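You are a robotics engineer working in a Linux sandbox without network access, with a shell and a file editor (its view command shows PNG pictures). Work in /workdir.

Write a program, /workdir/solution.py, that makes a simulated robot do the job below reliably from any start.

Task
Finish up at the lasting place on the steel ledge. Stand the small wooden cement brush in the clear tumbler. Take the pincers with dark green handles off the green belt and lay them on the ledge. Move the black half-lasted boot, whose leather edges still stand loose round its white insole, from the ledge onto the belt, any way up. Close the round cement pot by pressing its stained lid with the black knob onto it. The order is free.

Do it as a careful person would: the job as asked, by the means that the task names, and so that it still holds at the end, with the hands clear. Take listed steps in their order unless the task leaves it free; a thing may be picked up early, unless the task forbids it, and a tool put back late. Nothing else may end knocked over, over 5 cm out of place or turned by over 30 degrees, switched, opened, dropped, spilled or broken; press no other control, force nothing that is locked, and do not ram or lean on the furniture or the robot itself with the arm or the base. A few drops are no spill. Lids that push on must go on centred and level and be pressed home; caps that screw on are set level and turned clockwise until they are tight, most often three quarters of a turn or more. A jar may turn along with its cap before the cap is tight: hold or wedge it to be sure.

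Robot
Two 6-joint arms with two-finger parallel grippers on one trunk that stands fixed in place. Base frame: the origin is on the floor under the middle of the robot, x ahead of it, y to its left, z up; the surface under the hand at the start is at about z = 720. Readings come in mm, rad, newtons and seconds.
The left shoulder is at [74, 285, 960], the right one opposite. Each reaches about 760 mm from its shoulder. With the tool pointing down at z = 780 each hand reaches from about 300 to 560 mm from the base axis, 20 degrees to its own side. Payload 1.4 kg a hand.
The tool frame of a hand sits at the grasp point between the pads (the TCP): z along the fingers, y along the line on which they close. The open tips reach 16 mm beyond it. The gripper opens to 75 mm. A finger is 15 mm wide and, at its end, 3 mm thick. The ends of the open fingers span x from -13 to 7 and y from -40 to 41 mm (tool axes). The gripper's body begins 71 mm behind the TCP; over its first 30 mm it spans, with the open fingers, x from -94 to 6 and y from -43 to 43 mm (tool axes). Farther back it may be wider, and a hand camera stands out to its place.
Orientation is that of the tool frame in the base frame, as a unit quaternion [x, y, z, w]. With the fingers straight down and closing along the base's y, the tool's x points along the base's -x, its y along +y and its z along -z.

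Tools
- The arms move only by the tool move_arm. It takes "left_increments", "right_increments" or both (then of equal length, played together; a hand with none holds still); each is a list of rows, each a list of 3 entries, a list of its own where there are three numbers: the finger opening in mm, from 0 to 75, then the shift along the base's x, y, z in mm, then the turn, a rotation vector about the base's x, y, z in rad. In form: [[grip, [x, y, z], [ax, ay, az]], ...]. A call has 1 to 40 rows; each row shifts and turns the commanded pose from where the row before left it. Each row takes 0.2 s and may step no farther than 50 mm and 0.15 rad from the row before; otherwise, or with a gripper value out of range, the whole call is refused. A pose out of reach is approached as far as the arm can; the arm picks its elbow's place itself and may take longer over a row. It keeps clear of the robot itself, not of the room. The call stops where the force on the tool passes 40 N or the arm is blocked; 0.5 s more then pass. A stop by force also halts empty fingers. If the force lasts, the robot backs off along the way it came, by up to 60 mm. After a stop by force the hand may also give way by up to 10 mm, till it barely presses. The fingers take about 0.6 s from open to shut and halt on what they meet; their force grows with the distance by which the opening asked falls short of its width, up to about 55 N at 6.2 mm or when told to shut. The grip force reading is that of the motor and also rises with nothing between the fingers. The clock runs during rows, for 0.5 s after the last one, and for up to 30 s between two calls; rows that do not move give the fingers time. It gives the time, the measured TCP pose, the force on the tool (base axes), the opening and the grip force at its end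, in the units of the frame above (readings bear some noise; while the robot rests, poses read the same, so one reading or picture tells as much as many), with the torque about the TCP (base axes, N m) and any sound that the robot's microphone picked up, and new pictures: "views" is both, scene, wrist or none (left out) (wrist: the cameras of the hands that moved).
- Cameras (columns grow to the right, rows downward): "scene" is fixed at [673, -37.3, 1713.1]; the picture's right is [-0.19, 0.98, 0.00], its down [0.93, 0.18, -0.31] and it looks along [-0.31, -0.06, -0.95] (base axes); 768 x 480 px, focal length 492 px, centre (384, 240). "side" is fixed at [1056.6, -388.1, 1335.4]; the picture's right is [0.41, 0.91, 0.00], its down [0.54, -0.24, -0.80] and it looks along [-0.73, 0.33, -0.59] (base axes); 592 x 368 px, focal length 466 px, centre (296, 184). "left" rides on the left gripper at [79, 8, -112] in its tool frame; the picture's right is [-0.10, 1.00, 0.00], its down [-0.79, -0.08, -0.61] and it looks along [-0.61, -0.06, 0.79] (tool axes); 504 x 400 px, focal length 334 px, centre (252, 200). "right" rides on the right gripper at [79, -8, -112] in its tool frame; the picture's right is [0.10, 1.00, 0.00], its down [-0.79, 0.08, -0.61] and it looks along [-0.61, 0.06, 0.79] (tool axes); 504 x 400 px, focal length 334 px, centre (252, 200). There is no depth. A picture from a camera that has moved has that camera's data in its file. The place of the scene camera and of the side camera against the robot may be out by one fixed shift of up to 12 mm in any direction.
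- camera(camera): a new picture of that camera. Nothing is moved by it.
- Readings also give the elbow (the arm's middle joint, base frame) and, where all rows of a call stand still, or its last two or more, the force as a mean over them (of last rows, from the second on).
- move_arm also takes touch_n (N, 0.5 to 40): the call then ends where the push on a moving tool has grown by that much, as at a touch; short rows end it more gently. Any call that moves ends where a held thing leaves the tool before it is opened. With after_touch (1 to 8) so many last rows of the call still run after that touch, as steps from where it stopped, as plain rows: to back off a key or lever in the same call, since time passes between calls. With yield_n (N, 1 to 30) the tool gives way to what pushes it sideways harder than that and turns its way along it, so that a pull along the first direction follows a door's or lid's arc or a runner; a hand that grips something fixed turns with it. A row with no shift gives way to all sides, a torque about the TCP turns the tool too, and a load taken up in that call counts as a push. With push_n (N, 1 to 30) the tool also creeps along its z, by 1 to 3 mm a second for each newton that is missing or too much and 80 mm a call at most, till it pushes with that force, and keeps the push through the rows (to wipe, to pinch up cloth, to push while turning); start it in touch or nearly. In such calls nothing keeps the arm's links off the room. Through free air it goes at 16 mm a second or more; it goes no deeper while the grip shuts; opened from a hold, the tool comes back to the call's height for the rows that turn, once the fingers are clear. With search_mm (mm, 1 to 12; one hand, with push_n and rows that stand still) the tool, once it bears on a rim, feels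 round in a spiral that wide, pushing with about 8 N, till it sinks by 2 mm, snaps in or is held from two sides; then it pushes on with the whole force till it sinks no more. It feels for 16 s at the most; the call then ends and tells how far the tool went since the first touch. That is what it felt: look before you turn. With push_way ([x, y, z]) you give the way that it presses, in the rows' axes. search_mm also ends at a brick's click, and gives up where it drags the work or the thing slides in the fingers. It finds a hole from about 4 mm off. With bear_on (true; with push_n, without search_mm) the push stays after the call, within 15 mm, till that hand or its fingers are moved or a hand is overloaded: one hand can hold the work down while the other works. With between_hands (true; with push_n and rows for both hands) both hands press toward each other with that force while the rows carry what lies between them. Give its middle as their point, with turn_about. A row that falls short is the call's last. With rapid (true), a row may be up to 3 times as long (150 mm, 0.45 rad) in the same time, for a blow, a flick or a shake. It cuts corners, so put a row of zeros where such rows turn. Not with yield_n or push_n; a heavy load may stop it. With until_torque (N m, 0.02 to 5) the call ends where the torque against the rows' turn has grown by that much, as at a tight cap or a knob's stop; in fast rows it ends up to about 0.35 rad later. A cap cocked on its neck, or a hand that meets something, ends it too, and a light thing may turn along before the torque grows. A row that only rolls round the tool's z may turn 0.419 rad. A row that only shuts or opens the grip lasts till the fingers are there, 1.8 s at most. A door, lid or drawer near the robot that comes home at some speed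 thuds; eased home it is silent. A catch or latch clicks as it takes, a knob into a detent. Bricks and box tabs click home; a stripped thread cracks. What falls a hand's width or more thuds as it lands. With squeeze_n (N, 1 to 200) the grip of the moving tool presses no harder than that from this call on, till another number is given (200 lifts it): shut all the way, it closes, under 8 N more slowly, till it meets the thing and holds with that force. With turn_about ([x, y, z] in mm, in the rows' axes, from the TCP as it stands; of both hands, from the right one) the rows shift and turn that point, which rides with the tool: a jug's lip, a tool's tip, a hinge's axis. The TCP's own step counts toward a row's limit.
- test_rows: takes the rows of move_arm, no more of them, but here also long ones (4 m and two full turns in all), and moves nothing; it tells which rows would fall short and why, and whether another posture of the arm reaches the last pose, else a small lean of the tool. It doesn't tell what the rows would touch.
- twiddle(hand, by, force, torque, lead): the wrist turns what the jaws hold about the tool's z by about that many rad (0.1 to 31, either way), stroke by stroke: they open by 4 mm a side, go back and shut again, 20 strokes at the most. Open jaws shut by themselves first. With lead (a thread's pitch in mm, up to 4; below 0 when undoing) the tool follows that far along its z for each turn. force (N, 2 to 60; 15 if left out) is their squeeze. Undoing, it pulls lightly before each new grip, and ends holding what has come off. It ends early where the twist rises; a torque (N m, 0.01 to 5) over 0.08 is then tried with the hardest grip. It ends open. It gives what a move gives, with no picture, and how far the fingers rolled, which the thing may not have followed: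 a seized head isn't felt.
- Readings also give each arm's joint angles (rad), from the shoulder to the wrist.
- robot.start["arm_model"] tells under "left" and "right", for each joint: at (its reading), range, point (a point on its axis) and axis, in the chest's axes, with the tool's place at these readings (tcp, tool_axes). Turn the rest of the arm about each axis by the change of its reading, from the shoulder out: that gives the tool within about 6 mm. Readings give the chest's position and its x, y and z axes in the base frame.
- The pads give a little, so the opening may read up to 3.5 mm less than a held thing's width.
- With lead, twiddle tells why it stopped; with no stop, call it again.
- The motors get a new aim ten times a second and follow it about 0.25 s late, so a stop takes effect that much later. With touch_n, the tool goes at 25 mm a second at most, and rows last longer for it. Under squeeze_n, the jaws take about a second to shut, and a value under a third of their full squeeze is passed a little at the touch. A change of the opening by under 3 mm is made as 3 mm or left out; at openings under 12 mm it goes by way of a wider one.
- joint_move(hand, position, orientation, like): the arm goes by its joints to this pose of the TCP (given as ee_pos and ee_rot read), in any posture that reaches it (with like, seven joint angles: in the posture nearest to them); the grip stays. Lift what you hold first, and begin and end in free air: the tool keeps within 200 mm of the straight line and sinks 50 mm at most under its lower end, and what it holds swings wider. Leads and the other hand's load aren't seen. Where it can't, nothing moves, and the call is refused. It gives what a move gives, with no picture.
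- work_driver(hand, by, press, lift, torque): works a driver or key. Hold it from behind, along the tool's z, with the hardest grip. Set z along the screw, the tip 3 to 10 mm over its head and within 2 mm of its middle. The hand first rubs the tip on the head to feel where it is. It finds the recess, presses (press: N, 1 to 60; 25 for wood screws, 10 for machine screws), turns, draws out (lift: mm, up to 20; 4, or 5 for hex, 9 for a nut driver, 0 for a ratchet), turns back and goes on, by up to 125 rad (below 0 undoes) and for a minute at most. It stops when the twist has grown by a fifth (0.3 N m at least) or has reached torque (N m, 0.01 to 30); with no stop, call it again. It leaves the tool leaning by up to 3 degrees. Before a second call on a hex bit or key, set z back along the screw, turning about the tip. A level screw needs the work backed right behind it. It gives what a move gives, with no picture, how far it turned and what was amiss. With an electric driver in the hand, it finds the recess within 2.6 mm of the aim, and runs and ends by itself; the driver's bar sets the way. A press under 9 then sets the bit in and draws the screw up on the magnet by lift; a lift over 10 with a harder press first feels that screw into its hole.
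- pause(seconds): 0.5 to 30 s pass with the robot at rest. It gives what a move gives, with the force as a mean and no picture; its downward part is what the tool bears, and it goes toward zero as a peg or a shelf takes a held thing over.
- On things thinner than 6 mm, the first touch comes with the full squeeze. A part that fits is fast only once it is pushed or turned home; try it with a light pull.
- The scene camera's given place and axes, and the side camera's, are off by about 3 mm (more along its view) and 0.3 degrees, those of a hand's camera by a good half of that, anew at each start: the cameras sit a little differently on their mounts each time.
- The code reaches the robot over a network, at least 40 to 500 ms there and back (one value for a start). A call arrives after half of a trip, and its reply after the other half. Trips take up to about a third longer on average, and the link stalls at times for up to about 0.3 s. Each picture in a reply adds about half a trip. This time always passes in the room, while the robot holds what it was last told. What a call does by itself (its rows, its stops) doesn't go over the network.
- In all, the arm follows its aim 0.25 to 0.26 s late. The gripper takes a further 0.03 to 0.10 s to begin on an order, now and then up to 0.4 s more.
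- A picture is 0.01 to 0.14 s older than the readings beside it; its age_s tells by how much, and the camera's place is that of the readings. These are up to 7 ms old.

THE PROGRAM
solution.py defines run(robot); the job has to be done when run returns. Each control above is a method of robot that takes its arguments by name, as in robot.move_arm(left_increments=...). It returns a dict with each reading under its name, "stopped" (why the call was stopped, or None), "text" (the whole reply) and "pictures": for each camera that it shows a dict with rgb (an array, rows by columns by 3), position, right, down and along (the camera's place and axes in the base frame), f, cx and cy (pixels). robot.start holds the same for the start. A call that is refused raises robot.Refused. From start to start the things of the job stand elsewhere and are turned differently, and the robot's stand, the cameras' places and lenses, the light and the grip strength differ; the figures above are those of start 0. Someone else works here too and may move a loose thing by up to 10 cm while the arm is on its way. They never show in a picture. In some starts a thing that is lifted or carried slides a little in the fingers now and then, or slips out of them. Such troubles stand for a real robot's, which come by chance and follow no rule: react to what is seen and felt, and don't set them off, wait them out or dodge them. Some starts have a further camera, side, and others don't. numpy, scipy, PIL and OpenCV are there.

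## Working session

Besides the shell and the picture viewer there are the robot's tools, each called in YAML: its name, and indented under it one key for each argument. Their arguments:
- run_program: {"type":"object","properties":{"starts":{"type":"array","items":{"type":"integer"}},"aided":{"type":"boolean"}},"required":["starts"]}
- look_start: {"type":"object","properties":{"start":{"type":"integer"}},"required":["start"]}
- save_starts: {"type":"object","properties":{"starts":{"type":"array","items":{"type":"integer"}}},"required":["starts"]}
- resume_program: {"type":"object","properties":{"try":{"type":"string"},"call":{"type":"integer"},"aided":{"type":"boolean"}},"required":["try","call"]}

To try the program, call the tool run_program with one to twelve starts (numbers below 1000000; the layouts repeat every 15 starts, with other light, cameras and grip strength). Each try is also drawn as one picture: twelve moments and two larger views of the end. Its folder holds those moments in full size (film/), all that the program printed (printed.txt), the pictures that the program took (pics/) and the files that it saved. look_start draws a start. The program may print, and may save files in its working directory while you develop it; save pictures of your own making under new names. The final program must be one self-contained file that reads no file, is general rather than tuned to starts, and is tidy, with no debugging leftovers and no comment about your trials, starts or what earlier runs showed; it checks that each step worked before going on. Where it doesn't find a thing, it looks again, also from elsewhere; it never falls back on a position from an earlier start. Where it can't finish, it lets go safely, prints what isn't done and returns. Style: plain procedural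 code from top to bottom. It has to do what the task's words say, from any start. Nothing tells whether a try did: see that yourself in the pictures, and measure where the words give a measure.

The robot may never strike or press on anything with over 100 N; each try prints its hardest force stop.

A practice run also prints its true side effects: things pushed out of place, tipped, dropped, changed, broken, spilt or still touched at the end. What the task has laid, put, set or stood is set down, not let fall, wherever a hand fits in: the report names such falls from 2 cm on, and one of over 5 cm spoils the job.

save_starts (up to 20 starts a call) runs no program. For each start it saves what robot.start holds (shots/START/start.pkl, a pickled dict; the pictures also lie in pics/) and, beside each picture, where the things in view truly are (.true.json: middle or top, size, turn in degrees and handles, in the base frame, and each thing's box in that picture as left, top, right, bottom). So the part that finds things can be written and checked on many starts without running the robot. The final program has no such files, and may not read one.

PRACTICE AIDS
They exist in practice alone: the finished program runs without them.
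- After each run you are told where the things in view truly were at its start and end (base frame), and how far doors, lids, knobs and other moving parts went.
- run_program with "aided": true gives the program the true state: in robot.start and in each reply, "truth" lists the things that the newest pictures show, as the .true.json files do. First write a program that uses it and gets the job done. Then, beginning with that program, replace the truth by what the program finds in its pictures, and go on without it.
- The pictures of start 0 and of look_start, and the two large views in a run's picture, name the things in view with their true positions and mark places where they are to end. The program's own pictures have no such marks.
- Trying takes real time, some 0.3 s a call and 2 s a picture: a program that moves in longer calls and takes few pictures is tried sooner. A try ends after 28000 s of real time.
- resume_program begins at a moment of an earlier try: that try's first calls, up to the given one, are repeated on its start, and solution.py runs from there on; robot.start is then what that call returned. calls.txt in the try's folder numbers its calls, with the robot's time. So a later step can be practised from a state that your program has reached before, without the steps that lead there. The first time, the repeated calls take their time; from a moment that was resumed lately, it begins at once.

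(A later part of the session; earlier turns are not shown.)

```bash
cd /workdir/dev; wc -l p*.py; cat p5_task.py
```

```text
  262 p1_core.py
  183 p2_calib.py
  211 p3_see.py
  123 p4_plan.py
  384 p5_task.py
  391 p6_jobs.py
 1554 total


# ---------------------------------------------------------------- getting ready

PARKED = {"left": (np.array([170.0, 560.0, 980.0]), attitude(1.1)),
          "right": (np.array([200.0, -560.0, 980.0]), attitude(-1.0))}
# Poses from which the hand's camera sees much of the belt, with the arm in many postures.
CALIBRATION_POSES = [((450, -320, 920), (0, 0.25)), ((430, -260, 890), (0.1, 0.3, 0, 0.3)), ((580, -300, 890), (0, 0.75)),
                     ((590, -330, 880), (0, 0.8, 0, 1.4)), ((540, -330, 850), (0, 0.45, 0, 1.2)),
                     ((530, -330, 890), (0, 0.02)), ((350, -370, 890), (-0.1, 0.25)),
                     ((520, -60, 900), (0.6, 0.8, 0, -1.4)), ((400, -100, 900), (0.6, 0.25, 0, -1.0)),
                     ((420, -330, 930), (0, 0.1)), ((560, -200, 930), (0.2, 0.2))]


def look(robot, arm):
    take_readings(arm, robot.pause(seconds=0.5))
    return hand_view(robot, arm)


def get_ready(robot, site):
    """Park both arms, find the ledge, and learn where the right hand truly is from the belt's grain."""
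    arm, unknown = site["arm"], np.full(MAP_GRID[3:], 870, np.float32)
    for each in (make_arm(robot.start, "left"), arm):
        travel(robot, each, *PARKED[each["hand"]], unknown)
    scene = scene_view(robot, 3)
    site["edge"], site["chart"] = find_ledge_edge(scene), belt_grain(scene)
    take_stock(site, scene)
    heights = height_map(site, margin=30) + 25
    for point, angles in CALIBRATION_POSES * 2:
        pose = (np.array(point, float), attitude(*angles))
        if len(arm["sightings"]) < 9 and feasible(arm, [pose], heights, 75):
            travel(robot, arm, *pose, heights)
            sight_belt(arm, look(robot, arm), site["chart"])
    if len(arm["sightings"]) < 3:
        raise Trouble("the hand's camera cannot be matched to the belt")


def park(robot, site):
    """Take the arm out of the scene camera's way; from a cramped place it first rises."""
    arm = site["arm"]
    for _ in range(3):
        try:
            travel(robot, arm, *PARKED["right"], height_map(site))
            break
        except Trouble:
            nudge(robot, arm, 50 * UP, 4, may_stop=True)
    if np.linalg.norm(arm["aim"][0] - arm["read"][0]) > 20 or arm["adrift"]:
        p, rot = arm["read"]
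        take_readings(arm, robot.joint_move(hand="right", position=p.tolist(), like=np.insert(arm["q"], 2, 0).tolist(),
                                            orientation=Rotation.from_matrix(rot).as_quat().tolist()))
        arm["aim"], arm["adrift"] = (p, rot), False


# ---------------------------------------------------------------- taking stock

NAMES = ("pot", "lid", "tumbler", "brush", "pincers", "boot")


def on_ledge(site, points, margin):
    across = past_edge(site["edge"], points)
    return (across < -margin) & (across > margin - LEDGE_WIDTH)


def recognise(site, view, things):
    """Add what a view shows, of the things not yet found, to things."""
    edge, last = site["edge"], site["last"]
    bench = np.array([np.polyval(edge, -150) + 90, -150.0, 0.0])

    def ring(name, z, admit):
        return find_round(view, edge, name, bench, 510, z, admit)

    def standing(places):
        return on_ledge(site, places, 20)

    def keep(name, found, least, **facts):
        if found["score"] > least:
            things.setdefault(name, dict(found, **facts))

    if "pot" not in things or "lid" not in things:
        pot = ring("pot", POT_RIM_Z, standing)
        loose = ring("lid", BELT_Z + LID_HEIGHT + 1, lambda places: past_edge(edge, places) > -LEDGE_WIDTH)
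        capping = ring("lid", POT_RIM_Z + LID_HEIGHT - LID_SINK / 2, standing)
        if capping["score"] > loose["score"] - 0.1 and pot["score"] < 0.5 and "pot" not in things:
            keep("lid", capping, 0.35, radius=46, top=815.0, on_pot=True)
            keep("pot", capping, 0.35, radius=42, top=POT_RIM_Z, at=at_height(capping["at"][None], POT_RIM_Z)[0])
        else:
            keep("lid", loose, 0.45, radius=46, top=755.0, on_pot=False)
            keep("pot", pot, 0.45, radius=42, top=POT_RIM_Z)
    if "tumbler" not in things:
        pot_at = things["pot"]["at"] if "pot" in things else np.zeros(3)
        found = ring("tumbler", TUMBLER_RIM_Z,
                     lambda places: standing(places) & (np.linalg.norm((places - pot_at)[..., :2], axis=-1) > 75))
        keep("tumbler", found, 0.42, radius=40, top=TUMBLER_RIM_Z)
    if "brush" not in things and "tumbler" in things:
        found = find_standing_brush(view, edge, things["tumbler"]["at"])
        keep("brush", found, 0.55, radius=55, top=905.0, yaw=0.0, at=(found["at"] + things["tumbler"]["at"]) / 2)
    if "brush" not in things:
        keep("brush", find_flat(view, edge, "brush", bench, 440), 0.22, top=730.0)
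    if "pincers" not in things and "pincers" in last:
        keep("pincers", find_flat(view, edge, "pincers", last["pincers"]["at"], 40, last["pincers"]["yaw"], 0.6), 0.5, top=739.0)
    if "pincers" not in things:
        keep("pincers", find_flat(view, edge, "pincers", bench, 420), 0.42, top=739.0)
    if "boot" not in things:
        near = last["boot"]["at"] if "boot" in last else bench - [230, 80, 0]
        found = find_flat(view, edge, "boot", near, 135 if "boot" in last else 170)
        keep("boot", found, 0.45, top=803.0)


def take_stock(site, scene):
    site["things"] = {}
    recognise(site, scene, site["things"])
    site["strangers"] = map_strangers(scene, site["edge"], site["things"])
    site["last"].update(site["things"])


def hover_pose(arm, point, heights, height):
    """A pose from which the hand's camera looks down on a point."""
    for margin, out, back in product((0.25, 0.1), np.arange(0.0, 1.0, 0.1), (height, height + 60)):
        rot = attitude(bearing_of(arm, point), out)
        pose = (point - back * rot[:, 2], rot)
        if feasible(arm, [pose], heights + 20, 75, margin):
            return pose
    return None


def survey(robot, site):
    """With the arm out of the way, find all things; look for missing ones with the hand's camera."""
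    arm = site["arm"]
    park(robot, site)
    scene = scene_view(robot, 2)
    take_stock(site, scene)
    spots = [site["last"][name]["at"] for name in NAMES if name in site["last"] and name not in site["things"]]
    spots += [[np.polyval(site["edge"], y) + x, y, LEDGE_Z] for x, y in product((-130, 40, 190), (-450, -270, -90, 90))]
    for spot in spots:
        if len(site["things"]) == len(NAMES):
            break
        heights = np.maximum(height_map(site), 815)
        pose = hover_pose(arm, np.array([spot[0], spot[1], 770.0]), heights, 160)
        if pose:
            travel(robot, arm, *pose, heights)
            recognise(site, look(robot, arm), site["things"])
    site["strangers"] = map_strangers(scene, site["edge"], site["things"])
    site["last"].update(site["things"])


def check_place(site, view, name, slack):
    """Refine a thing's place from a close view; it must lie within slack of where it was."""
    thing, least = site["things"][name], 0.2 if name == "pincers" else 0.35
    if name == "boot":
        found = find_toe(view, thing, slack + 10)
    elif "shape" in thing:
        found = find_flat(view, site["edge"], name, thing["at"], slack + 25, thing["yaw"], 0.1, [thing["shape"]])
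    else:
        found = find_round(view, site["edge"], name, thing["at"], slack + 15, thing["at"][2])
    shift = np.linalg.norm((found["at"] - thing["at"])[:2])
    if name in ("brush", "pincers"):  # a slanting view tells little about the distance along it
        sight = (thing["at"] - view["at"]) / (view["at"] - thing["at"])[2] * [1, 1, 0]
        slant = np.linalg.norm(sight) + 1e-6
        found["at"] -= np.clip(slant - 0.6, 0, 1) * sight * ((found["at"] - thing["at"]) @ sight) / slant ** 2
        shift = max(shift - 20, np.linalg.norm((found["at"] - thing["at"])[:2]))
    probe('check %s %s %.2f/%.2f' % (name, (found["at"] - thing["at"])[:2], found["score"], found["seen"]), None, site, None)
    if found["score"] < least * max(found["seen"], 0.12) or shift > slack:
        raise Trouble("the %s cannot be seen where expected" % name)
    if name == "pot":
        found["at"] = fit_ring(view, found["at"], np.eye(3), POT_EDGES, [1, 1, 1, 0, 0])[0]
    if name == "lid":
        found["at"] = fit_ring(view, found["at"], np.eye(3), LID_EDGES, [1, 1, 1] + [thing["on_pot"]] * 2)[0]
    thing.update(at=found["at"], yaw=found["yaw"])
    return thing


def look_at(robot, site, name):
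    """Refine a thing's place from where the hand is; far out on the belt, the hand's own place too."""
    arm = site["arm"]
    view = look(robot, arm)
    if name == "pincers":
        sight_belt(arm, view, site["chart"])
    check_place(site, place_view(view, arm), name, 42 if name == "pot" else 28)


def inspect(robot, site, name):
    """Confirm a thing's place from above."""
    arm, thing, heights = site["arm"], site["things"][name], height_map(site)
    pose = hover_pose(arm, thing["at"], heights, 100)
    if not pose:
        raise Trouble("the %s cannot be looked at" % name)
    travel(robot, arm, *pose, heights)
    look_at(robot, site, name)


# ---------------------------------------------------------------- picking up and setting down

PAD = np.array([-5.0, 0.0, 9.0])


def grasps(point, opening, twists, outs, sides, floor=None, margin=0.1):
    """Ways to take a point (in the thing's frame), the most upright first; with floor, the tips reach down to it."""
    tips = np.array([(x, y * (opening / 2 + 3), 16) for x in (-8, 3) for y in (1, -1)])
    ways = []
    for twist, out, side in product(twists, outs, sides):
        rot = about_z(twist) @ turn([side, 0, 0]) @ attitude(0, out)
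        tcp = np.array(point, float) - rot @ PAD
        if floor is not None:
            tcp[2] = floor - (tips @ rot.T)[:, 2].min()
        skew = abs(wrap(2 * (twist - twists[0])) / 2)
        ways.append({"tcp": tcp, "rot": rot, "opening": opening, "touch": floor is not None, "margin": margin,
                     "cost": abs(out - outs[0]) + 2.5 * abs(side) + 1.5 * skew})
    return sorted(ways, key=lambda way: way["cost"])


def grasp_pose(thing, way, back=0.0, up=0.0):
    """The tool's pose for a grasp, drawn back along the fingers or raised."""
    spin = about_z(thing["yaw"])
    return thing["at"] + spin @ (way["tcp"] - back * way["rot"][:, 2]) + up * UP, spin @ way["rot"]


def usable(site, name, ways, rise):
    """Those ways to grasp a thing, and raise it, for which there is reach and room."""
    thing, heights = site["things"][name], height_map(site, name, 5)
    for way in ways:
        poses = [grasp_pose(thing, way), grasp_pose(thing, way, back=STANDOFFS[name][0]), grasp_pose(thing, way, up=rise)]
        barred = any(np.abs(poses[0][1] - rot).max() < 0.04 for rot in site["barred"])
        if not barred and feasible(site["arm"], poses, heights, way["opening"], way["margin"]):
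            yield way


def take_hold(robot, site, name, way):
    """From close above, go down round a thing and shut the fingers."""
    arm, thing = site["arm"], site["things"][name]
    go(robot, arm, *grasp_pose(thing, way, back=12), step=8, touch_n=20)
    settle(robot, arm, *grasp_pose(thing, way, back=12), within=2.5 if way["touch"] else 1.5, tries=3)
    p, rot = grasp_pose(thing, way)
    go(robot, arm, p, rot, step=4)
    if way["touch"]:
        touch_down(robot, arm, p[2])
    else:
        settle(robot, arm, p, rot, within=1.5, tries=2)
    probe('down %s' % (where(arm)[0] - p), robot, site, None)
    short = where(arm)[0][2] - p[2]
    if short > (site["touch"] + 6 if way["touch"] else 9):
        site["barred"].append(rot)
        site["touch"] += 2
        raise Trouble("the fingers do not get down round the %s" % name)
    if way["touch"]:
        site["touch"] = short
    grip(robot, arm, 0, 6)
    probe('shut %.1f' % arm["width"], None, site, None)


def pick(robot, site, name, way, widths):
    """Come down on a thing, looking at it on the way, and take it; widths: what the fingers then should read."""
    arm, thing = site["arm"], site["things"][name]
    high, low = STANDOFFS[name]
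    arm["grip"] = way["opening"]
    travel(robot, arm, *grasp_pose(thing, way, back=high), height_map(site))
    look_at(robot, site, name)
    go(robot, arm, *grasp_pose(thing, way, back=low))
    settle(robot, arm, *grasp_pose(thing, way, back=low), within=2.5, tries=2)
    check_place(site, look(robot, arm), name, 20)
    take_hold(robot, site, name, way)
    for shift in (7, 14):
        if name == "pincers" and 26 < arm["width"] < widths[0] + 3.5:  # on the bare shanks, short of the sleeves
            grip(robot, arm, way["opening"])
            take_hold(robot, site, name, dict(way, tcp=way["tcp"] - [shift, 0, 0]))
    p, rot = where(arm)
    arm["load"] = (at_height(outline(thing), thing["at"][2] - PLACE_HEIGHT[name]) - p) @ rot
    site["held"] = {"name": name, "thing": site["things"].pop(name), "way": way, "widths": widths, "pose": (p, rot)}
    check_grip(site)


def check_grip(site):
    held = site["held"]
    if not held["widths"][0] < site["arm"]["width"] < held["widths"][1]:
        raise Trouble("the %s is not in the fingers as it should be" % held["name"])


def raise_load(robot, site, rise):
    """Lift what has just been taken; at the end of the arm's reach, slantwise."""
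    arm, (p, rot) = site["arm"], site["held"]["pose"]
    goals = [p + rise * UP - inward * heading(arm["q"][0]) for inward in (0, 10, 25, -10)]
    goal = next((goal for goal in goals if line(arm, arm["q"], goal, rot, 7)), goals[0])
    go(robot, arm, goal, rot, step=7, keep_lead=False)
    settle(robot, arm, goal, rot, within=6, tries=2)
    check_grip(site)


def held_pose(site, at, yaw, up=0.0):
    """The tool's pose that brings the held thing to a place and yaw."""
    thing, (p, rot) = site["held"]["thing"], site["held"]["pose"]
    spin = about_z(yaw - thing["yaw"])
    return at + spin @ (p - thing["at"]) + up * UP, spin @ rot


def back_off(robot, arm, distance):
    """Draw the hand back along its fingers, as far of the distance as it can go."""
    p, rot = where(arm)
    for share, way in product((1.0, 0.6, 0.3), (-rot[:, 2], UP)):
        if line(arm, arm["q"], p + share * distance * way, rot, 12):
            go(robot, arm, p + share * distance * way, rot, step=12, keep_lead=False, may_stop=True)
            return


def release(robot, site, opening, at=None, yaw=None):
    """Open the fingers and draw back; the thing is then taken to lie at the given place."""
    arm, held = site["arm"], site["held"]
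    grip(robot, arm, opening)
    site["held"], arm["load"] = None, np.zeros((0, 3))
    if at is not None:
        site["things"][held["name"]] = site["last"][held["name"]] = dict(held["thing"], at=at, yaw=yaw)
    back_off(robot, arm, STANDOFFS[held["name"]][0])


def set_down(robot, site, at, yaw):
    """From just above, lower the held thing till it rests at a place, and let go."""
    arm = site["arm"]
    go(robot, arm, *held_pose(site, at, yaw, 10), step=6)
    settle(robot, arm, *held_pose(site, at, yaw, 10), within=3, tries=2)
    go(robot, arm, *held_pose(site, at, yaw, -4), step=3, may_stop=True)
    site["fallen"].discard(site["held"]["name"])
    release(robot, site, min(site["held"]["way"]["opening"], arm["width"] + 24), at, yaw)


def free_places(site, name, middles, yaws, fits, heights):
    """Places and yaws at which a thing's footprint is free and fits(points) holds all over it."""
    local = outline(dict(site["things"][name], at=np.zeros(3), yaw=0.0))[::3]
    local = np.vstack([local, local * 0.5])
    for yaw in yaws:
        points = middles[:, None] + local @ about_z(yaw).T
        good = np.all(fits(points) & (height_under(heights, points) <= LEDGE_Z), 1)
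        for middle in middles[good]:
            yield np.array([*middle[:2], floor_at(site["edge"], middle) + PLACE_HEIGHT[name]]), yaw


def carry(robot, site, name, ways, widths, places, rise=45):
    """Move a thing to the best of the places, given as (cost, place, yaw), that goes with a grasp."""
    arm, thing, heights = site["arm"], site["things"][name], height_map(site, name)
    places = sorted(places, key=lambda place: place[0])
    for way in usable(site, name, ways, rise):
        p, rot = grasp_pose(thing, way)
        laden = dict(arm, width=widths[1], grip=0, load=(at_height(outline(thing), BELT_Z) - p) @ rot)
        start, options = reach(arm, p + rise * UP, rot), []
        for cost, at, yaw in places:
            poses = [grasp_pose({"at": at, "yaw": yaw}, way, *offset) for offset in ((0, rise), (0, 0), (60, 0))]
            if len(options) < 25 and feasible(arm, poses, heights, way["opening"], way["margin"]):
                options.append((cost + 700 * route(laden, start, reach(arm, *poses[0]), heights, 30)[1], at, yaw))
        cost, at, yaw = min(options, key=lambda option: option[0], default=(np.inf, None, None))
        if cost < np.inf:
            pick(robot, site, name, way, widths)
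            raise_load(robot, site, rise)
            travel(robot, arm, *held_pose(site, at, yaw, rise), heights)
            check_grip(site)
            set_down(robot, site, at, yaw)
            return True
    return False


def bench_places(site, across, along):
    return np.array([(np.polyval(site["edge"], y) + x, y, 0.0) for x, y in product(across, along)])


def put_back(robot, site):
    arm, held = site["arm"], site["held"]
    at, yaw = held["thing"]["at"], held["thing"]["yaw"]
    if np.linalg.norm(where(arm)[0] - held["pose"][0]) > 65:
        travel(robot, arm, *held_pose(site, at, yaw, 45), height_map(site))
    set_down(robot, site, at, yaw)


def let_go_safely(robot, site):
    """After trouble: put back what is still held, or else lower it where it is, and get the hand clear."""
    arm, held = site["arm"], site["held"]
    if held and arm["width"] > 3 and held["name"] != "boot":
        try:
            put_back(robot, site)
        except Trouble as trouble:
            print("Trouble in putting the %s back: %s" % (held["name"], trouble))
    if site["held"]:
        site["fallen"].add(held["name"])
        drop = where(arm)[0][2] - held["pose"][0][2] + 4
        if arm["width"] > 3 and drop > 0:
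            nudge(robot, arm, -drop * UP, int(drop / 4) + 1, may_stop=True, touch_n=15)
        release(robot, site, held["way"]["opening"])
    else:
        back_off(robot, arm, 50)
```

```bash
cd /workdir/dev; cat p6_jobs.py
```

```text
# ---------------------------------------------------------------- the lid

def lid_in_hand(site, view, centre, axes):
    """The lid's top, in tool axes, refined from a view; its outline is then marked as hiding what lies behind."""
    p, rot = where(site["arm"])
    middle, lean, strength = fit_ring(view, p + rot @ centre, rot @ axes, LID_EDGES, [1] * 5)
    if strength < 0.3:
        raise Trouble("the lid has shifted in the fingers")
    rim = 48 * circle(24) @ lean.T + middle
    hide(view, np.vstack([rim, rim - (LID_HEIGHT + 1) * lean[:, 2]]))
    return (middle - p) @ rot, rot.T @ lean


def over_pot(pot, centre, axes, rot, gap):
    """The tool's pose, turned as little as may be from rot, that holds the lid level and gap above the pot's rim."""
    rot = turn(np.cross(rot @ axes[:, 2], UP)) @ rot
    return pot + (LID_HEIGHT + gap) * UP - rot @ centre, rot


def press_lid(robot, site, pose):
    """Lower the lid onto the pot and press it; while it only rides on the rim, circle it in. Tells whether it snapped."""
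    arm, (p, rot), snaps = site["arm"], pose, site["arm"]["snaps"]
    for depth in np.arange(-2.0, 30.0, 3.0):
        go(robot, arm, [p[0], p[1], max(where(arm)[0][2] - 3, p[2] - depth)], rot, step=2)
        if arm["force"][2] > 7 and depth > 3:
            break
        if where(arm)[0][2] < p[2] - LID_SINK - 12:
            raise Trouble("the lid meets no rim")
    probe('contact', robot, site, p)
    for radius, force in ((0, 28), (11, 30), (15, 34), (19, 36)):
        for first in radius / 10 + np.array([0, 0.5]) if radius else ():
            if arm["snaps"] == snaps:
                circle_lightly(robot, arm, radius, first)
                probe('circle', robot, site, p)
        x, y, _ = where(arm)[0]
        for _ in range(8):
            if arm["force"][2] < force:
                z = where(arm)[0][2] - np.clip((force + 3 - arm["force"][2]) / 2.5, 2, 6)
                go(robot, arm, [x, y, z], rot, step=1.5, may_stop=True)
        take_readings(arm, robot.pause(seconds=1.0))
        probe('pressed', robot, site, p)
        ease_off(robot, arm)
        if arm["snaps"] > snaps:
            return True
    return False


def circle_lightly(robot, arm, radius, first):
    """With a light push, lead the command out, round half a circle from the share first of a turn on, and back."""
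    middle, rot = arm["aim"]
    middle = middle - UP * np.clip(6 - arm["force"][2], -2, 4)
    arc = [radius * heading(2 * np.pi * share) for share in first + np.linspace(0, 0.6, 9)]
    play(robot, arm, [(middle + shift, rot) for shift in [arc[0] / 2, *arc, arc[-1] / 2, 0]])


def ease_off(robot, arm):
    """Draw the command back until the tool hardly presses."""
    for _ in range(4):
        if arm["force"][2] < 5:
            break
        lead = arm["aim"][0] - arm["read"][0]
        twist = turn_of(arm["aim"][1] @ arm["read"][1].T)
        play(robot, arm, [(arm["read"][0] + share * lead, turn(share * twist) @ arm["read"][1]) for share in (0.7, 0.45, 0.2)])


def lid_is_fast(robot, site, centre):
    """Pull lightly: a lid that is home brings the pot along, so the pot's wall stays put in the hand's picture."""
    arm = site["arm"]
    before, (p, rot) = look(robot, arm), where(arm)
    wall = p + rot @ centre + np.vstack([41 * circle(40) - depth * UP for depth in range(8, 70, 6)])
    hide(before, p + rot @ centre + np.vstack([50 * circle(24) - depth * UP for depth in (-4, LID_HEIGHT + 5)]))
    region = dict(before, clear=np.ones_like(before["clear"]))
    hide(region, wall)
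    region = before["clear"] & ~region["clear"]
    go(robot, arm, p + 12 * UP, rot, step=4)
    settle(robot, arm, p + 12 * UP, rot, within=3, tries=3)
    pair = [np.log(view["rgb"].mean(2) + 20) for view in (before, look(robot, arm))]
    slopes = [np.stack(np.gradient(blur(image, 1.5)))[:, region].ravel() for image in pair]
    alike = np.corrcoef(*slopes)[0, 1]
    probe('pull %.2f' % alike, robot, site, p)
    if alike > 0.75:
        go(robot, arm, p + 3 * UP, rot, step=3)
        go(robot, arm, p - UP, rot, step=2)
    return alike > 0.75


def plan_lid(site):
    """A grasp of the knob, and the swing on the way, with which the lid can be taken and put on the pot."""
    arm, lid, pot, heights = site["arm"], site["things"]["lid"], site["things"]["pot"], height_map(site, "lid")
    bearings = [bearing_of(arm, thing["at"]) for thing in (lid, pot)]
    ways = grasps((0, 0, KNOB_HEIGHT - 2), 48, bearings[0] + np.array([0, 0.5, -0.5]), np.arange(0.1, 0.8, 0.07), [0])
    swings = bearings[1] - bearings[0] + np.array([0, 0.5, -0.5, 1, -1, 1.5, -1.5])
    for way, swing in product(usable(site, "lid", ways, 60), swings):
        if feasible(arm, [grasp_pose({"at": pot["at"], "yaw": swing}, way, up=up) for up in (5, 75)], heights, 48):
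            return way, swing
    raise Trouble("the lid cannot be brought to the pot")


def bring_lid(robot, site, centre, axes, swing):
    """Carry the lid to just over the pot's rim; returns the pose in which it would touch."""
    arm, pot = site["arm"], site["things"]["pot"]["at"]
    rot = about_z(swing) @ site["held"]["pose"][1]
    raise_load(robot, site, 60)
    centre, axes = lid_in_hand(site, look(robot, arm), centre, axes)
    travel(robot, arm, *over_pot(pot, centre, axes, rot, 55), height_map(site))
    settle(robot, arm, *over_pot(pot, centre, axes, rot, 58), within=2)
    view = look(robot, arm)
    check_grip(site)
    centre, axes = lid_in_hand(site, view, centre, axes)
    seen, _, strength = fit_ring(view, pot, np.eye(3), POT_EDGES, [1, 1, 0, 0, 0])
    probe('rim %s %.2f' % (seen - pot, strength), robot, site, None)
    if strength < 0.12 or np.linalg.norm(seen - pot) > 4.5:
        raise Trouble("the pot has moved")
    go(robot, arm, *over_pot(pot, centre, axes, rot, 8), step=6)
    settle(robot, arm, *over_pot(pot, centre, axes, rot, 6), within=0.7, tries=6)
    probe('over', robot, site, None)
    return over_pot(pot, centre, axes, rot, 0)


def close_pot(robot, site):
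    arm, lid, pot = site["arm"], site["things"]["lid"], site["things"]["pot"]
    if not lid["on_pot"]:
        inspect(robot, site, "pot")
    way, swing = plan_lid(site)
    pick(robot, site, "lid", way, (17, 28))
    p, rot = site["held"]["pose"]
    centre, axes = lid_in_hand(site, look(robot, arm), (lid["at"] - p) @ rot * [1, 0, 1], rot.T)
    pose = (p + 3 * UP, rot) if lid["on_pot"] else bring_lid(robot, site, centre, axes, swing)
    if not (press_lid(robot, site, pose) or lid_is_fast(robot, site, centre)):
        raise Trouble("the lid does not go home")
    lid.update(top=815.0, on_pot=True)
    p, rot = where(arm)
    release(robot, site, 48, np.append((p + rot @ centre)[:2], pot["at"][2] + LID_HEIGHT - LID_SINK), 0.0)
    view = look(robot, arm)
    top = find_round(view, site["edge"], "lid", site["things"]["lid"]["at"], 15, site["things"]["lid"]["at"][2])
    lean = np.arccos(fit_ring(view, top["at"], np.eye(3), LID_EDGES, [1] * 5)[1][2, 2])
    probe('lid lean %.1f %.2f' % (np.degrees(lean), top["score"]), None, site, None)
    site["pressed"] = lean < 0.08 or site["pressings"] > 1
    site["pressings"] += 1


# ---------------------------------------------------------------- the brush

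def into_tumbler(tumbler, foot, slant, bearing, ahead, up):
    """The tool's pose that holds the brush leaning a little along the bearing, its foot ahead of the tumbler's axis."""
    rot = attitude(bearing, np.pi / 2 - slant - 0.19)
    return np.array([tumbler[0], tumbler[1], TUMBLER_FLOOR_Z + up]) + ahead * heading(bearing) - rot @ foot, rot


def standing_grasps():
    """Ways to take the end of the brush's handle slantwise, so that the brush can be brought upright."""
    return grasps((-52, 0, 0), 28, [np.pi], (-0.55, -0.45), (0, 0.1, -0.1, 0.2, -0.2, 0.3, -0.3), -PLACE_HEIGHT["brush"])


def stand_brush(robot, site):
    arm, things = site["arm"], site["things"]
    surveyed = things["tumbler"]["at"]
    inspect(robot, site, "tumbler")
    brush, tumbler = things["brush"], things["tumbler"]
    tumbler["at"] = (tumbler["at"] + surveyed) / 2
    way = next(usable(site, "brush", standing_grasps(), 50), None)
    if way is None:
        return turn_brush(robot, site)
    pick(robot, site, "brush", way, (4, 12))
    p, rot = site["held"]["pose"]
    along = heading(brush["yaw"]) @ rot
    foot, slant = (brush["at"] + 85 * heading(brush["yaw"]) - p) @ rot * [1, 0, 1], np.arctan2(along[2], along[0])
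    raise_load(robot, site, 50)
    for bearing in bearing_of(arm, tumbler["at"]) + np.array([0.2, 0.35, 0, 0.5, -0.2, 0.7, -0.4, 0.9]):
        poses = [into_tumbler(tumbler["at"], foot, slant, bearing, *step) for step in ((-5, 110), (-5, 20), (16, -8))]
        poses.append((poses[-1][0] - 70 * poses[-1][1][:, 2], poses[-1][1]))
        if feasible(arm, poses, height_map(site) + 10, 30):
            break
    else:
        raise Trouble("the tumbler is out of reach")
    travel(robot, arm, *poses[0], height_map(site))
    settle(robot, arm, *poses[0], within=3)
    check_grip(site)
    found = find_round(scene_view(robot, 2), site["edge"], "tumbler", surveyed, 40, TUMBLER_RIM_Z)
    probe('scene %s %.2f' % (found["at"] - surveyed, found["score"]), robot, site, None)
    if found["score"] < 0.3 or np.linalg.norm(found["at"] - surveyed) > 6:
        raise Trouble("the tumbler has moved")
    go(robot, arm, *into_tumbler(tumbler["at"], foot, slant, bearing, -5, 20), step=7)
    settle(robot, arm, *into_tumbler(tumbler["at"], foot, slant, bearing, 13, 16), within=2, tries=3)
    go(robot, arm, *into_tumbler(tumbler["at"], foot, slant, bearing, 13, 9), step=3)
    lag = 0.0
    for _ in range(7):
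        z = where(arm)[0][2]
        nudge(robot, arm, -3 * UP, 2)
        lag = max(0.0, lag + 3 - (z - where(arm)[0][2]))
        if lag > 6:
            nudge(robot, arm, (lag - 1) * UP)
            break
    probe('lag %.1f' % lag, robot, site, None)
    release(robot, site, 30)
    found = find_standing_brush(look(robot, arm), site["edge"], tumbler["at"])
    probe('stood %.2f %.0f' % (found["score"], np.degrees(found["lean"])), robot, site, None)
    things["brush"] = {"at": (found["at"] + tumbler["at"]) / 2, "radius": 55, "top": 905.0}
    back_off(robot, arm, 40)


def turn_brush(robot, site):
    """Lay the brush where, and the way round that, it can be taken for standing."""
    brush, heights, standing = site["things"]["brush"], height_map(site, "brush", 30), standing_grasps()[0]
    ways = grasps((10, 0, 0), 28, (0, np.pi, 0.3, -0.3, np.pi + 0.3, np.pi - 0.3), (0, 0.2, -0.2, 0.4, 0.6, 0.75),
                  (0, 0.15, -0.15, 0.3, -0.3), -PLACE_HEIGHT["brush"])
    middles = bench_places(site, range(40, 240, 25), range(-480, -20, 35))
    places = free_places(site, "brush", middles, np.arange(-4, 5) * 0.4,
                         lambda points: past_edge(site["edge"], points) > 20, heights)
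    places = [(np.linalg.norm(at - brush["at"]) + 40 * abs(wrap(yaw - brush["yaw"])), at, yaw) for at, yaw in places
              if feasible(site["arm"], [grasp_pose({"at": at, "yaw": yaw}, standing, back) for back in (0, 90)], heights, 28, 0.2)]
    if not carry(robot, site, "brush", ways, (4, 12), places):
        raise Trouble("the brush is out of reach")


# ---------------------------------------------------------------- the pincers

def pincers_grasps(lean=0.4, margin=0.2):
    """Ways to take both handles near the balance point; the grip is the surer the less the tool leans."""
    twists = [flip + skew for flip in (0, np.pi) for skew in (0, 0.12, -0.12)]
    outs = sorted(np.arange(-lean, lean + 0.01, 0.1), key=abs)
    return grasps((0, 0, 0), 75, twists, outs, (0, 0.06, -0.06), -PLACE_HEIGHT["pincers"], margin)


def narrow_grasps(pincers, margin):
    """Ways to take the neck or a single handle: with the fingers close together, the tool can lean out sideways."""
    spots = [((38, 0), 0.0, 54, 0.2)]
    for stuff, _, points in pincers["shape"]:
        if stuff == "handle":
            spots.append((points[1:].mean(0), np.arctan2(*(points[1] - points[2])[::-1]), 36, 0.36))
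    ways = []
    for point, yaw, opening, lean in spots:
        twists = [yaw + flip + skew for flip in (0, np.pi) for skew in (0, 0.15, -0.15)]
        ways += grasps((*point, 0), opening, twists, (0, 0.2, -0.2, 0.4, -0.4, 0.6, 0.76), np.linspace(-lean, lean, 7),
                       -PLACE_HEIGHT["pincers"], margin)
    return sorted(ways, key=lambda way: way["cost"])


def fetch_pincers(robot, site):
    """Drag pincers that lie too far out for a sound grasp nearer; tells whether there was a way."""
    arm, pincers, heights = site["arm"], site["things"]["pincers"], height_map(site, "pincers")
    bearing, rim = bearing_of(arm, pincers["at"]), outline(pincers)
    pulls = [-length * heading(bearing + swing) for length, swing in product(range(40, 170, 20), (0, 0.3, -0.3, 0.6, -0.6))]
    pulls = [pull for pull in pulls if height_under(heights, rim + np.linspace(pull / 5, pull, 5)[:, None]).max() <= BELT_Z]
    pulls.sort(key=lambda pull: max(500, np.linalg.norm((pincers["at"] + pull - arm["points"][0])[:2]))
               + 0.3 * np.linalg.norm(pull))
    for margin in (0.2, 0.1):
        for way, pull in product(usable(site, "pincers", narrow_grasps(pincers, margin), 10), pulls):
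            goal = pincers["at"] + pull
            if feasible(arm, [grasp_pose(dict(pincers, at=goal), way, back) for back in (0, 60)], heights, way["opening"]):
                pick(robot, site, "pincers", way, (5, 40))
                go(robot, arm, *held_pose(site, goal, pincers["yaw"], 6), step=7, keep_lead=False)
                set_down(robot, site, goal, pincers["yaw"])
                return True
    return False


def move_pincers(robot, site, places):
    ways = list(usable(site, "pincers", pincers_grasps(), 45))
    if not ways and fetch_pincers(robot, site):
        return
    if not carry(robot, site, "pincers", ways + pincers_grasps(0.7, 0.1), (38, 56), places):
        raise Trouble("there is no way to take the pincers and lay them down")


def ledge_places(site, heights):
    """The best free places for the pincers on the ledge, as (cost, place, yaw)."""
    pincers, middles = site["things"]["pincers"], bench_places(site, range(-150, -60, 15), range(-400, 200, 20))
    places = free_places(site, "pincers", middles, np.arange(24) * np.pi / 12,
                         lambda points: on_ledge(site, points, 18), heights)
    places = [(0.4 * np.linalg.norm(at - pincers["at"]) + 20 * abs(wrap(yaw - pincers["yaw"]))
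               + abs(past_edge(site["edge"], at) + 108), at, yaw) for at, yaw in places]
    return sorted(places, key=lambda place: place[0])[:500]


def lay_pincers(robot, site):
    move_pincers(robot, site, ledge_places(site, height_map(site, "pincers", 30)))


def clear_pincers_away(robot, site, sweep):
    """Lay the pincers beside the boot's way: on the ledge if there is room, or else on the belt."""
    pincers, heights = site["things"]["pincers"], height_map(site, "pincers", 25)
    stamp(heights, np.vstack([sweep + 35 * corner for corner in circle(8)]), 800)
    middles = bench_places(site, range(60, 240, 20), range(-560, 0, 20))
    places = free_places(site, "pincers", middles, np.arange(24) * np.pi / 12,
                         lambda points: past_edge(site["edge"], points) > 15, heights)
    places = [(600 + np.linalg.norm(at[:2] - [480, -400]) + 20 * abs(wrap(yaw - pincers["yaw"])), at, yaw)
              for at, yaw in places]
    move_pincers(robot, site, ledge_places(site, heights) + sorted(places, key=lambda place: place[0])[:500])


# ---------------------------------------------------------------- the boot

def spares_pincers(site, footprint, ways):
    """Whether the pincers could still be taken in one of these ways with the boot lying about here."""
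    strangers = site["strangers"].copy()
    stamp(strangers, np.vstack([footprint + 20 * corner for corner in circle(8)]), site["things"]["boot"]["top"])
    return any(usable(dict(site, strangers=strangers), "pincers", ways, 45))


def boot_way(site, without):
    """A grasp of the toe and two straight legs that slide the boot onto the belt past everything, or None."""
    boot, things = site["things"]["boot"], {name: thing for name, thing in site["things"].items() if name != without}
    heights, rim = height_map(dict(site, things=things), "boot", 12), outline(boot)
    taken = height_under(heights, rim) > LEDGE_Z
    ways = grasps((6, 4, -14), 64, (0, 0.2, -0.2), (0, -0.15, 0.1), (0, 0.1, -0.1, 0.2, -0.2, 0.3, -0.3, 0.4, -0.4))
    ways = list(usable(site, "boot", ways, 20))[:20]
    waiting = "pincers" in things and not on_ledge(site, outline(things["pincers"]), 0).all()
    takes = list(usable(site, "pincers", pincers_grasps(), 45))[:40] if waiting else None
    legs = product((0, -20, 20, -50, 50, -90, 90), (0, -20, 20, -50, 50, -90, 90, -140), (45, 30, 18))
    for first, last, beyond in sorted(legs, key=lambda leg: abs(leg[0]) + abs(leg[1]) + (45 - leg[2])):
        shifts = np.array([[0, first, 0], [beyond - past_edge(site["edge"], rim + [0, last, 0]).min(), last, 0]])
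        steps = np.vstack([np.linspace([0, 0, 0], shifts[0], 6), np.linspace(*shifts, 20)])
        blocked = height_under(heights, rim + steps[:, None]) > LEDGE_Z
        if blocked[:, ~taken].any() or blocked[-8:].any() or waiting and not spares_pincers(site, rim + shifts[1], takes):
            continue
        for way in ways:
            stops = [shifts[1] + [12, 0, 0], *steps[::5]]
            poses = [grasp_pose(dict(boot, at=boot["at"] + stop), way, up=14) for stop in stops]
            if feasible(site["arm"], poses, heights, 45):
                return way, shifts, (rim + steps[::5, None]).reshape(-1, 3)
    return None


def slide_boot(robot, site):
    arm, boot = site["arm"], site["things"]["boot"]
    plan = boot_way(site, None)
    if not plan:
        plan = boot_way(site, "pincers")
        if not plan:
            raise Trouble("there is no room for the boot on the belt")
        return clear_pincers_away(robot, site, plan[2])
    pick(robot, site, "boot", plan[0], (28, 52))
    raise_load(robot, site, 14)
    for shift in plan[1]:
        go(robot, arm, *held_pose(site, boot["at"] + shift, boot["yaw"], 14), step=10)
        site["last"]["boot"] = dict(boot, at=boot["at"] + shift)
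        check_grip(site)
    probe('dragged', robot, site, None)
    set_down(robot, site, boot["at"] + plan[1][-1] + (BELT_Z - LEDGE_Z) * UP, boot["yaw"])


# ---------------------------------------------------------------- the job

def undone(site):
    """The parts of the job that the last survey does not show done: (words, what does it, things needed)."""
    things, parts = site["things"], []
    if not (site["pressed"] and "lid" in things and things["lid"]["on_pot"]):
        parts.append(("closing the cement pot", close_pot, ("lid", "pot")))
    if "brush" not in things or "shape" in things["brush"]:
        parts.append(("standing the brush in the tumbler", stand_brush, ("brush", "tumbler")))
    if "boot" not in things or past_edge(site["edge"], outline(things["boot"])).min() < 0:
        parts.append(("moving the boot onto the belt", slide_boot, ("boot",)))
    if "pincers" not in things or "pincers" in site["fallen"] or not on_ledge(site, outline(things["pincers"]), 0).all():
        parts.append(("laying the pincers on the ledge", lay_pincers, ("pincers",)))
    return parts


def work(robot, site):
    """Survey the bench and do the first part that is left, over and over."""
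    tries, fewest = {}, np.inf
    while True:
        survey(robot, site)
        probe('survey', robot, site, None)
        if len(undone(site)) < fewest:
            tries, fewest = {}, len(undone(site))
        parts = [part for part in undone(site) if tries.get(part[0], 0) < TRIES and set(part[2]) <= set(site["things"])]
        if not parts:
            return
        words, do, _ = parts[0]
        tries[words] = tries.get(words, 0) + 1
        try:
            do(robot, site)
        except (Trouble, robot.Refused) as trouble:
            print("Trouble in %s: %s" % (words, trouble))
            let_go_safely(robot, site)


def run(robot):
    site = {"arm": make_arm(robot.start, "right"), "things": {}, "last": {}, "held": None, "barred": [],
            "fallen": set(), "touch": 3.0, "pressed": False, "pressings": 0}
    try:
        get_ready(robot, site)
        work(robot, site)
    except (Trouble, robot.Refused) as trouble:
        print("Giving up: %s" % trouble)
        let_go_safely(robot, site)
    left = [part[0] for part in undone(site)]
    print("Not done: " + "; ".join(left) if left else "All done.")
```

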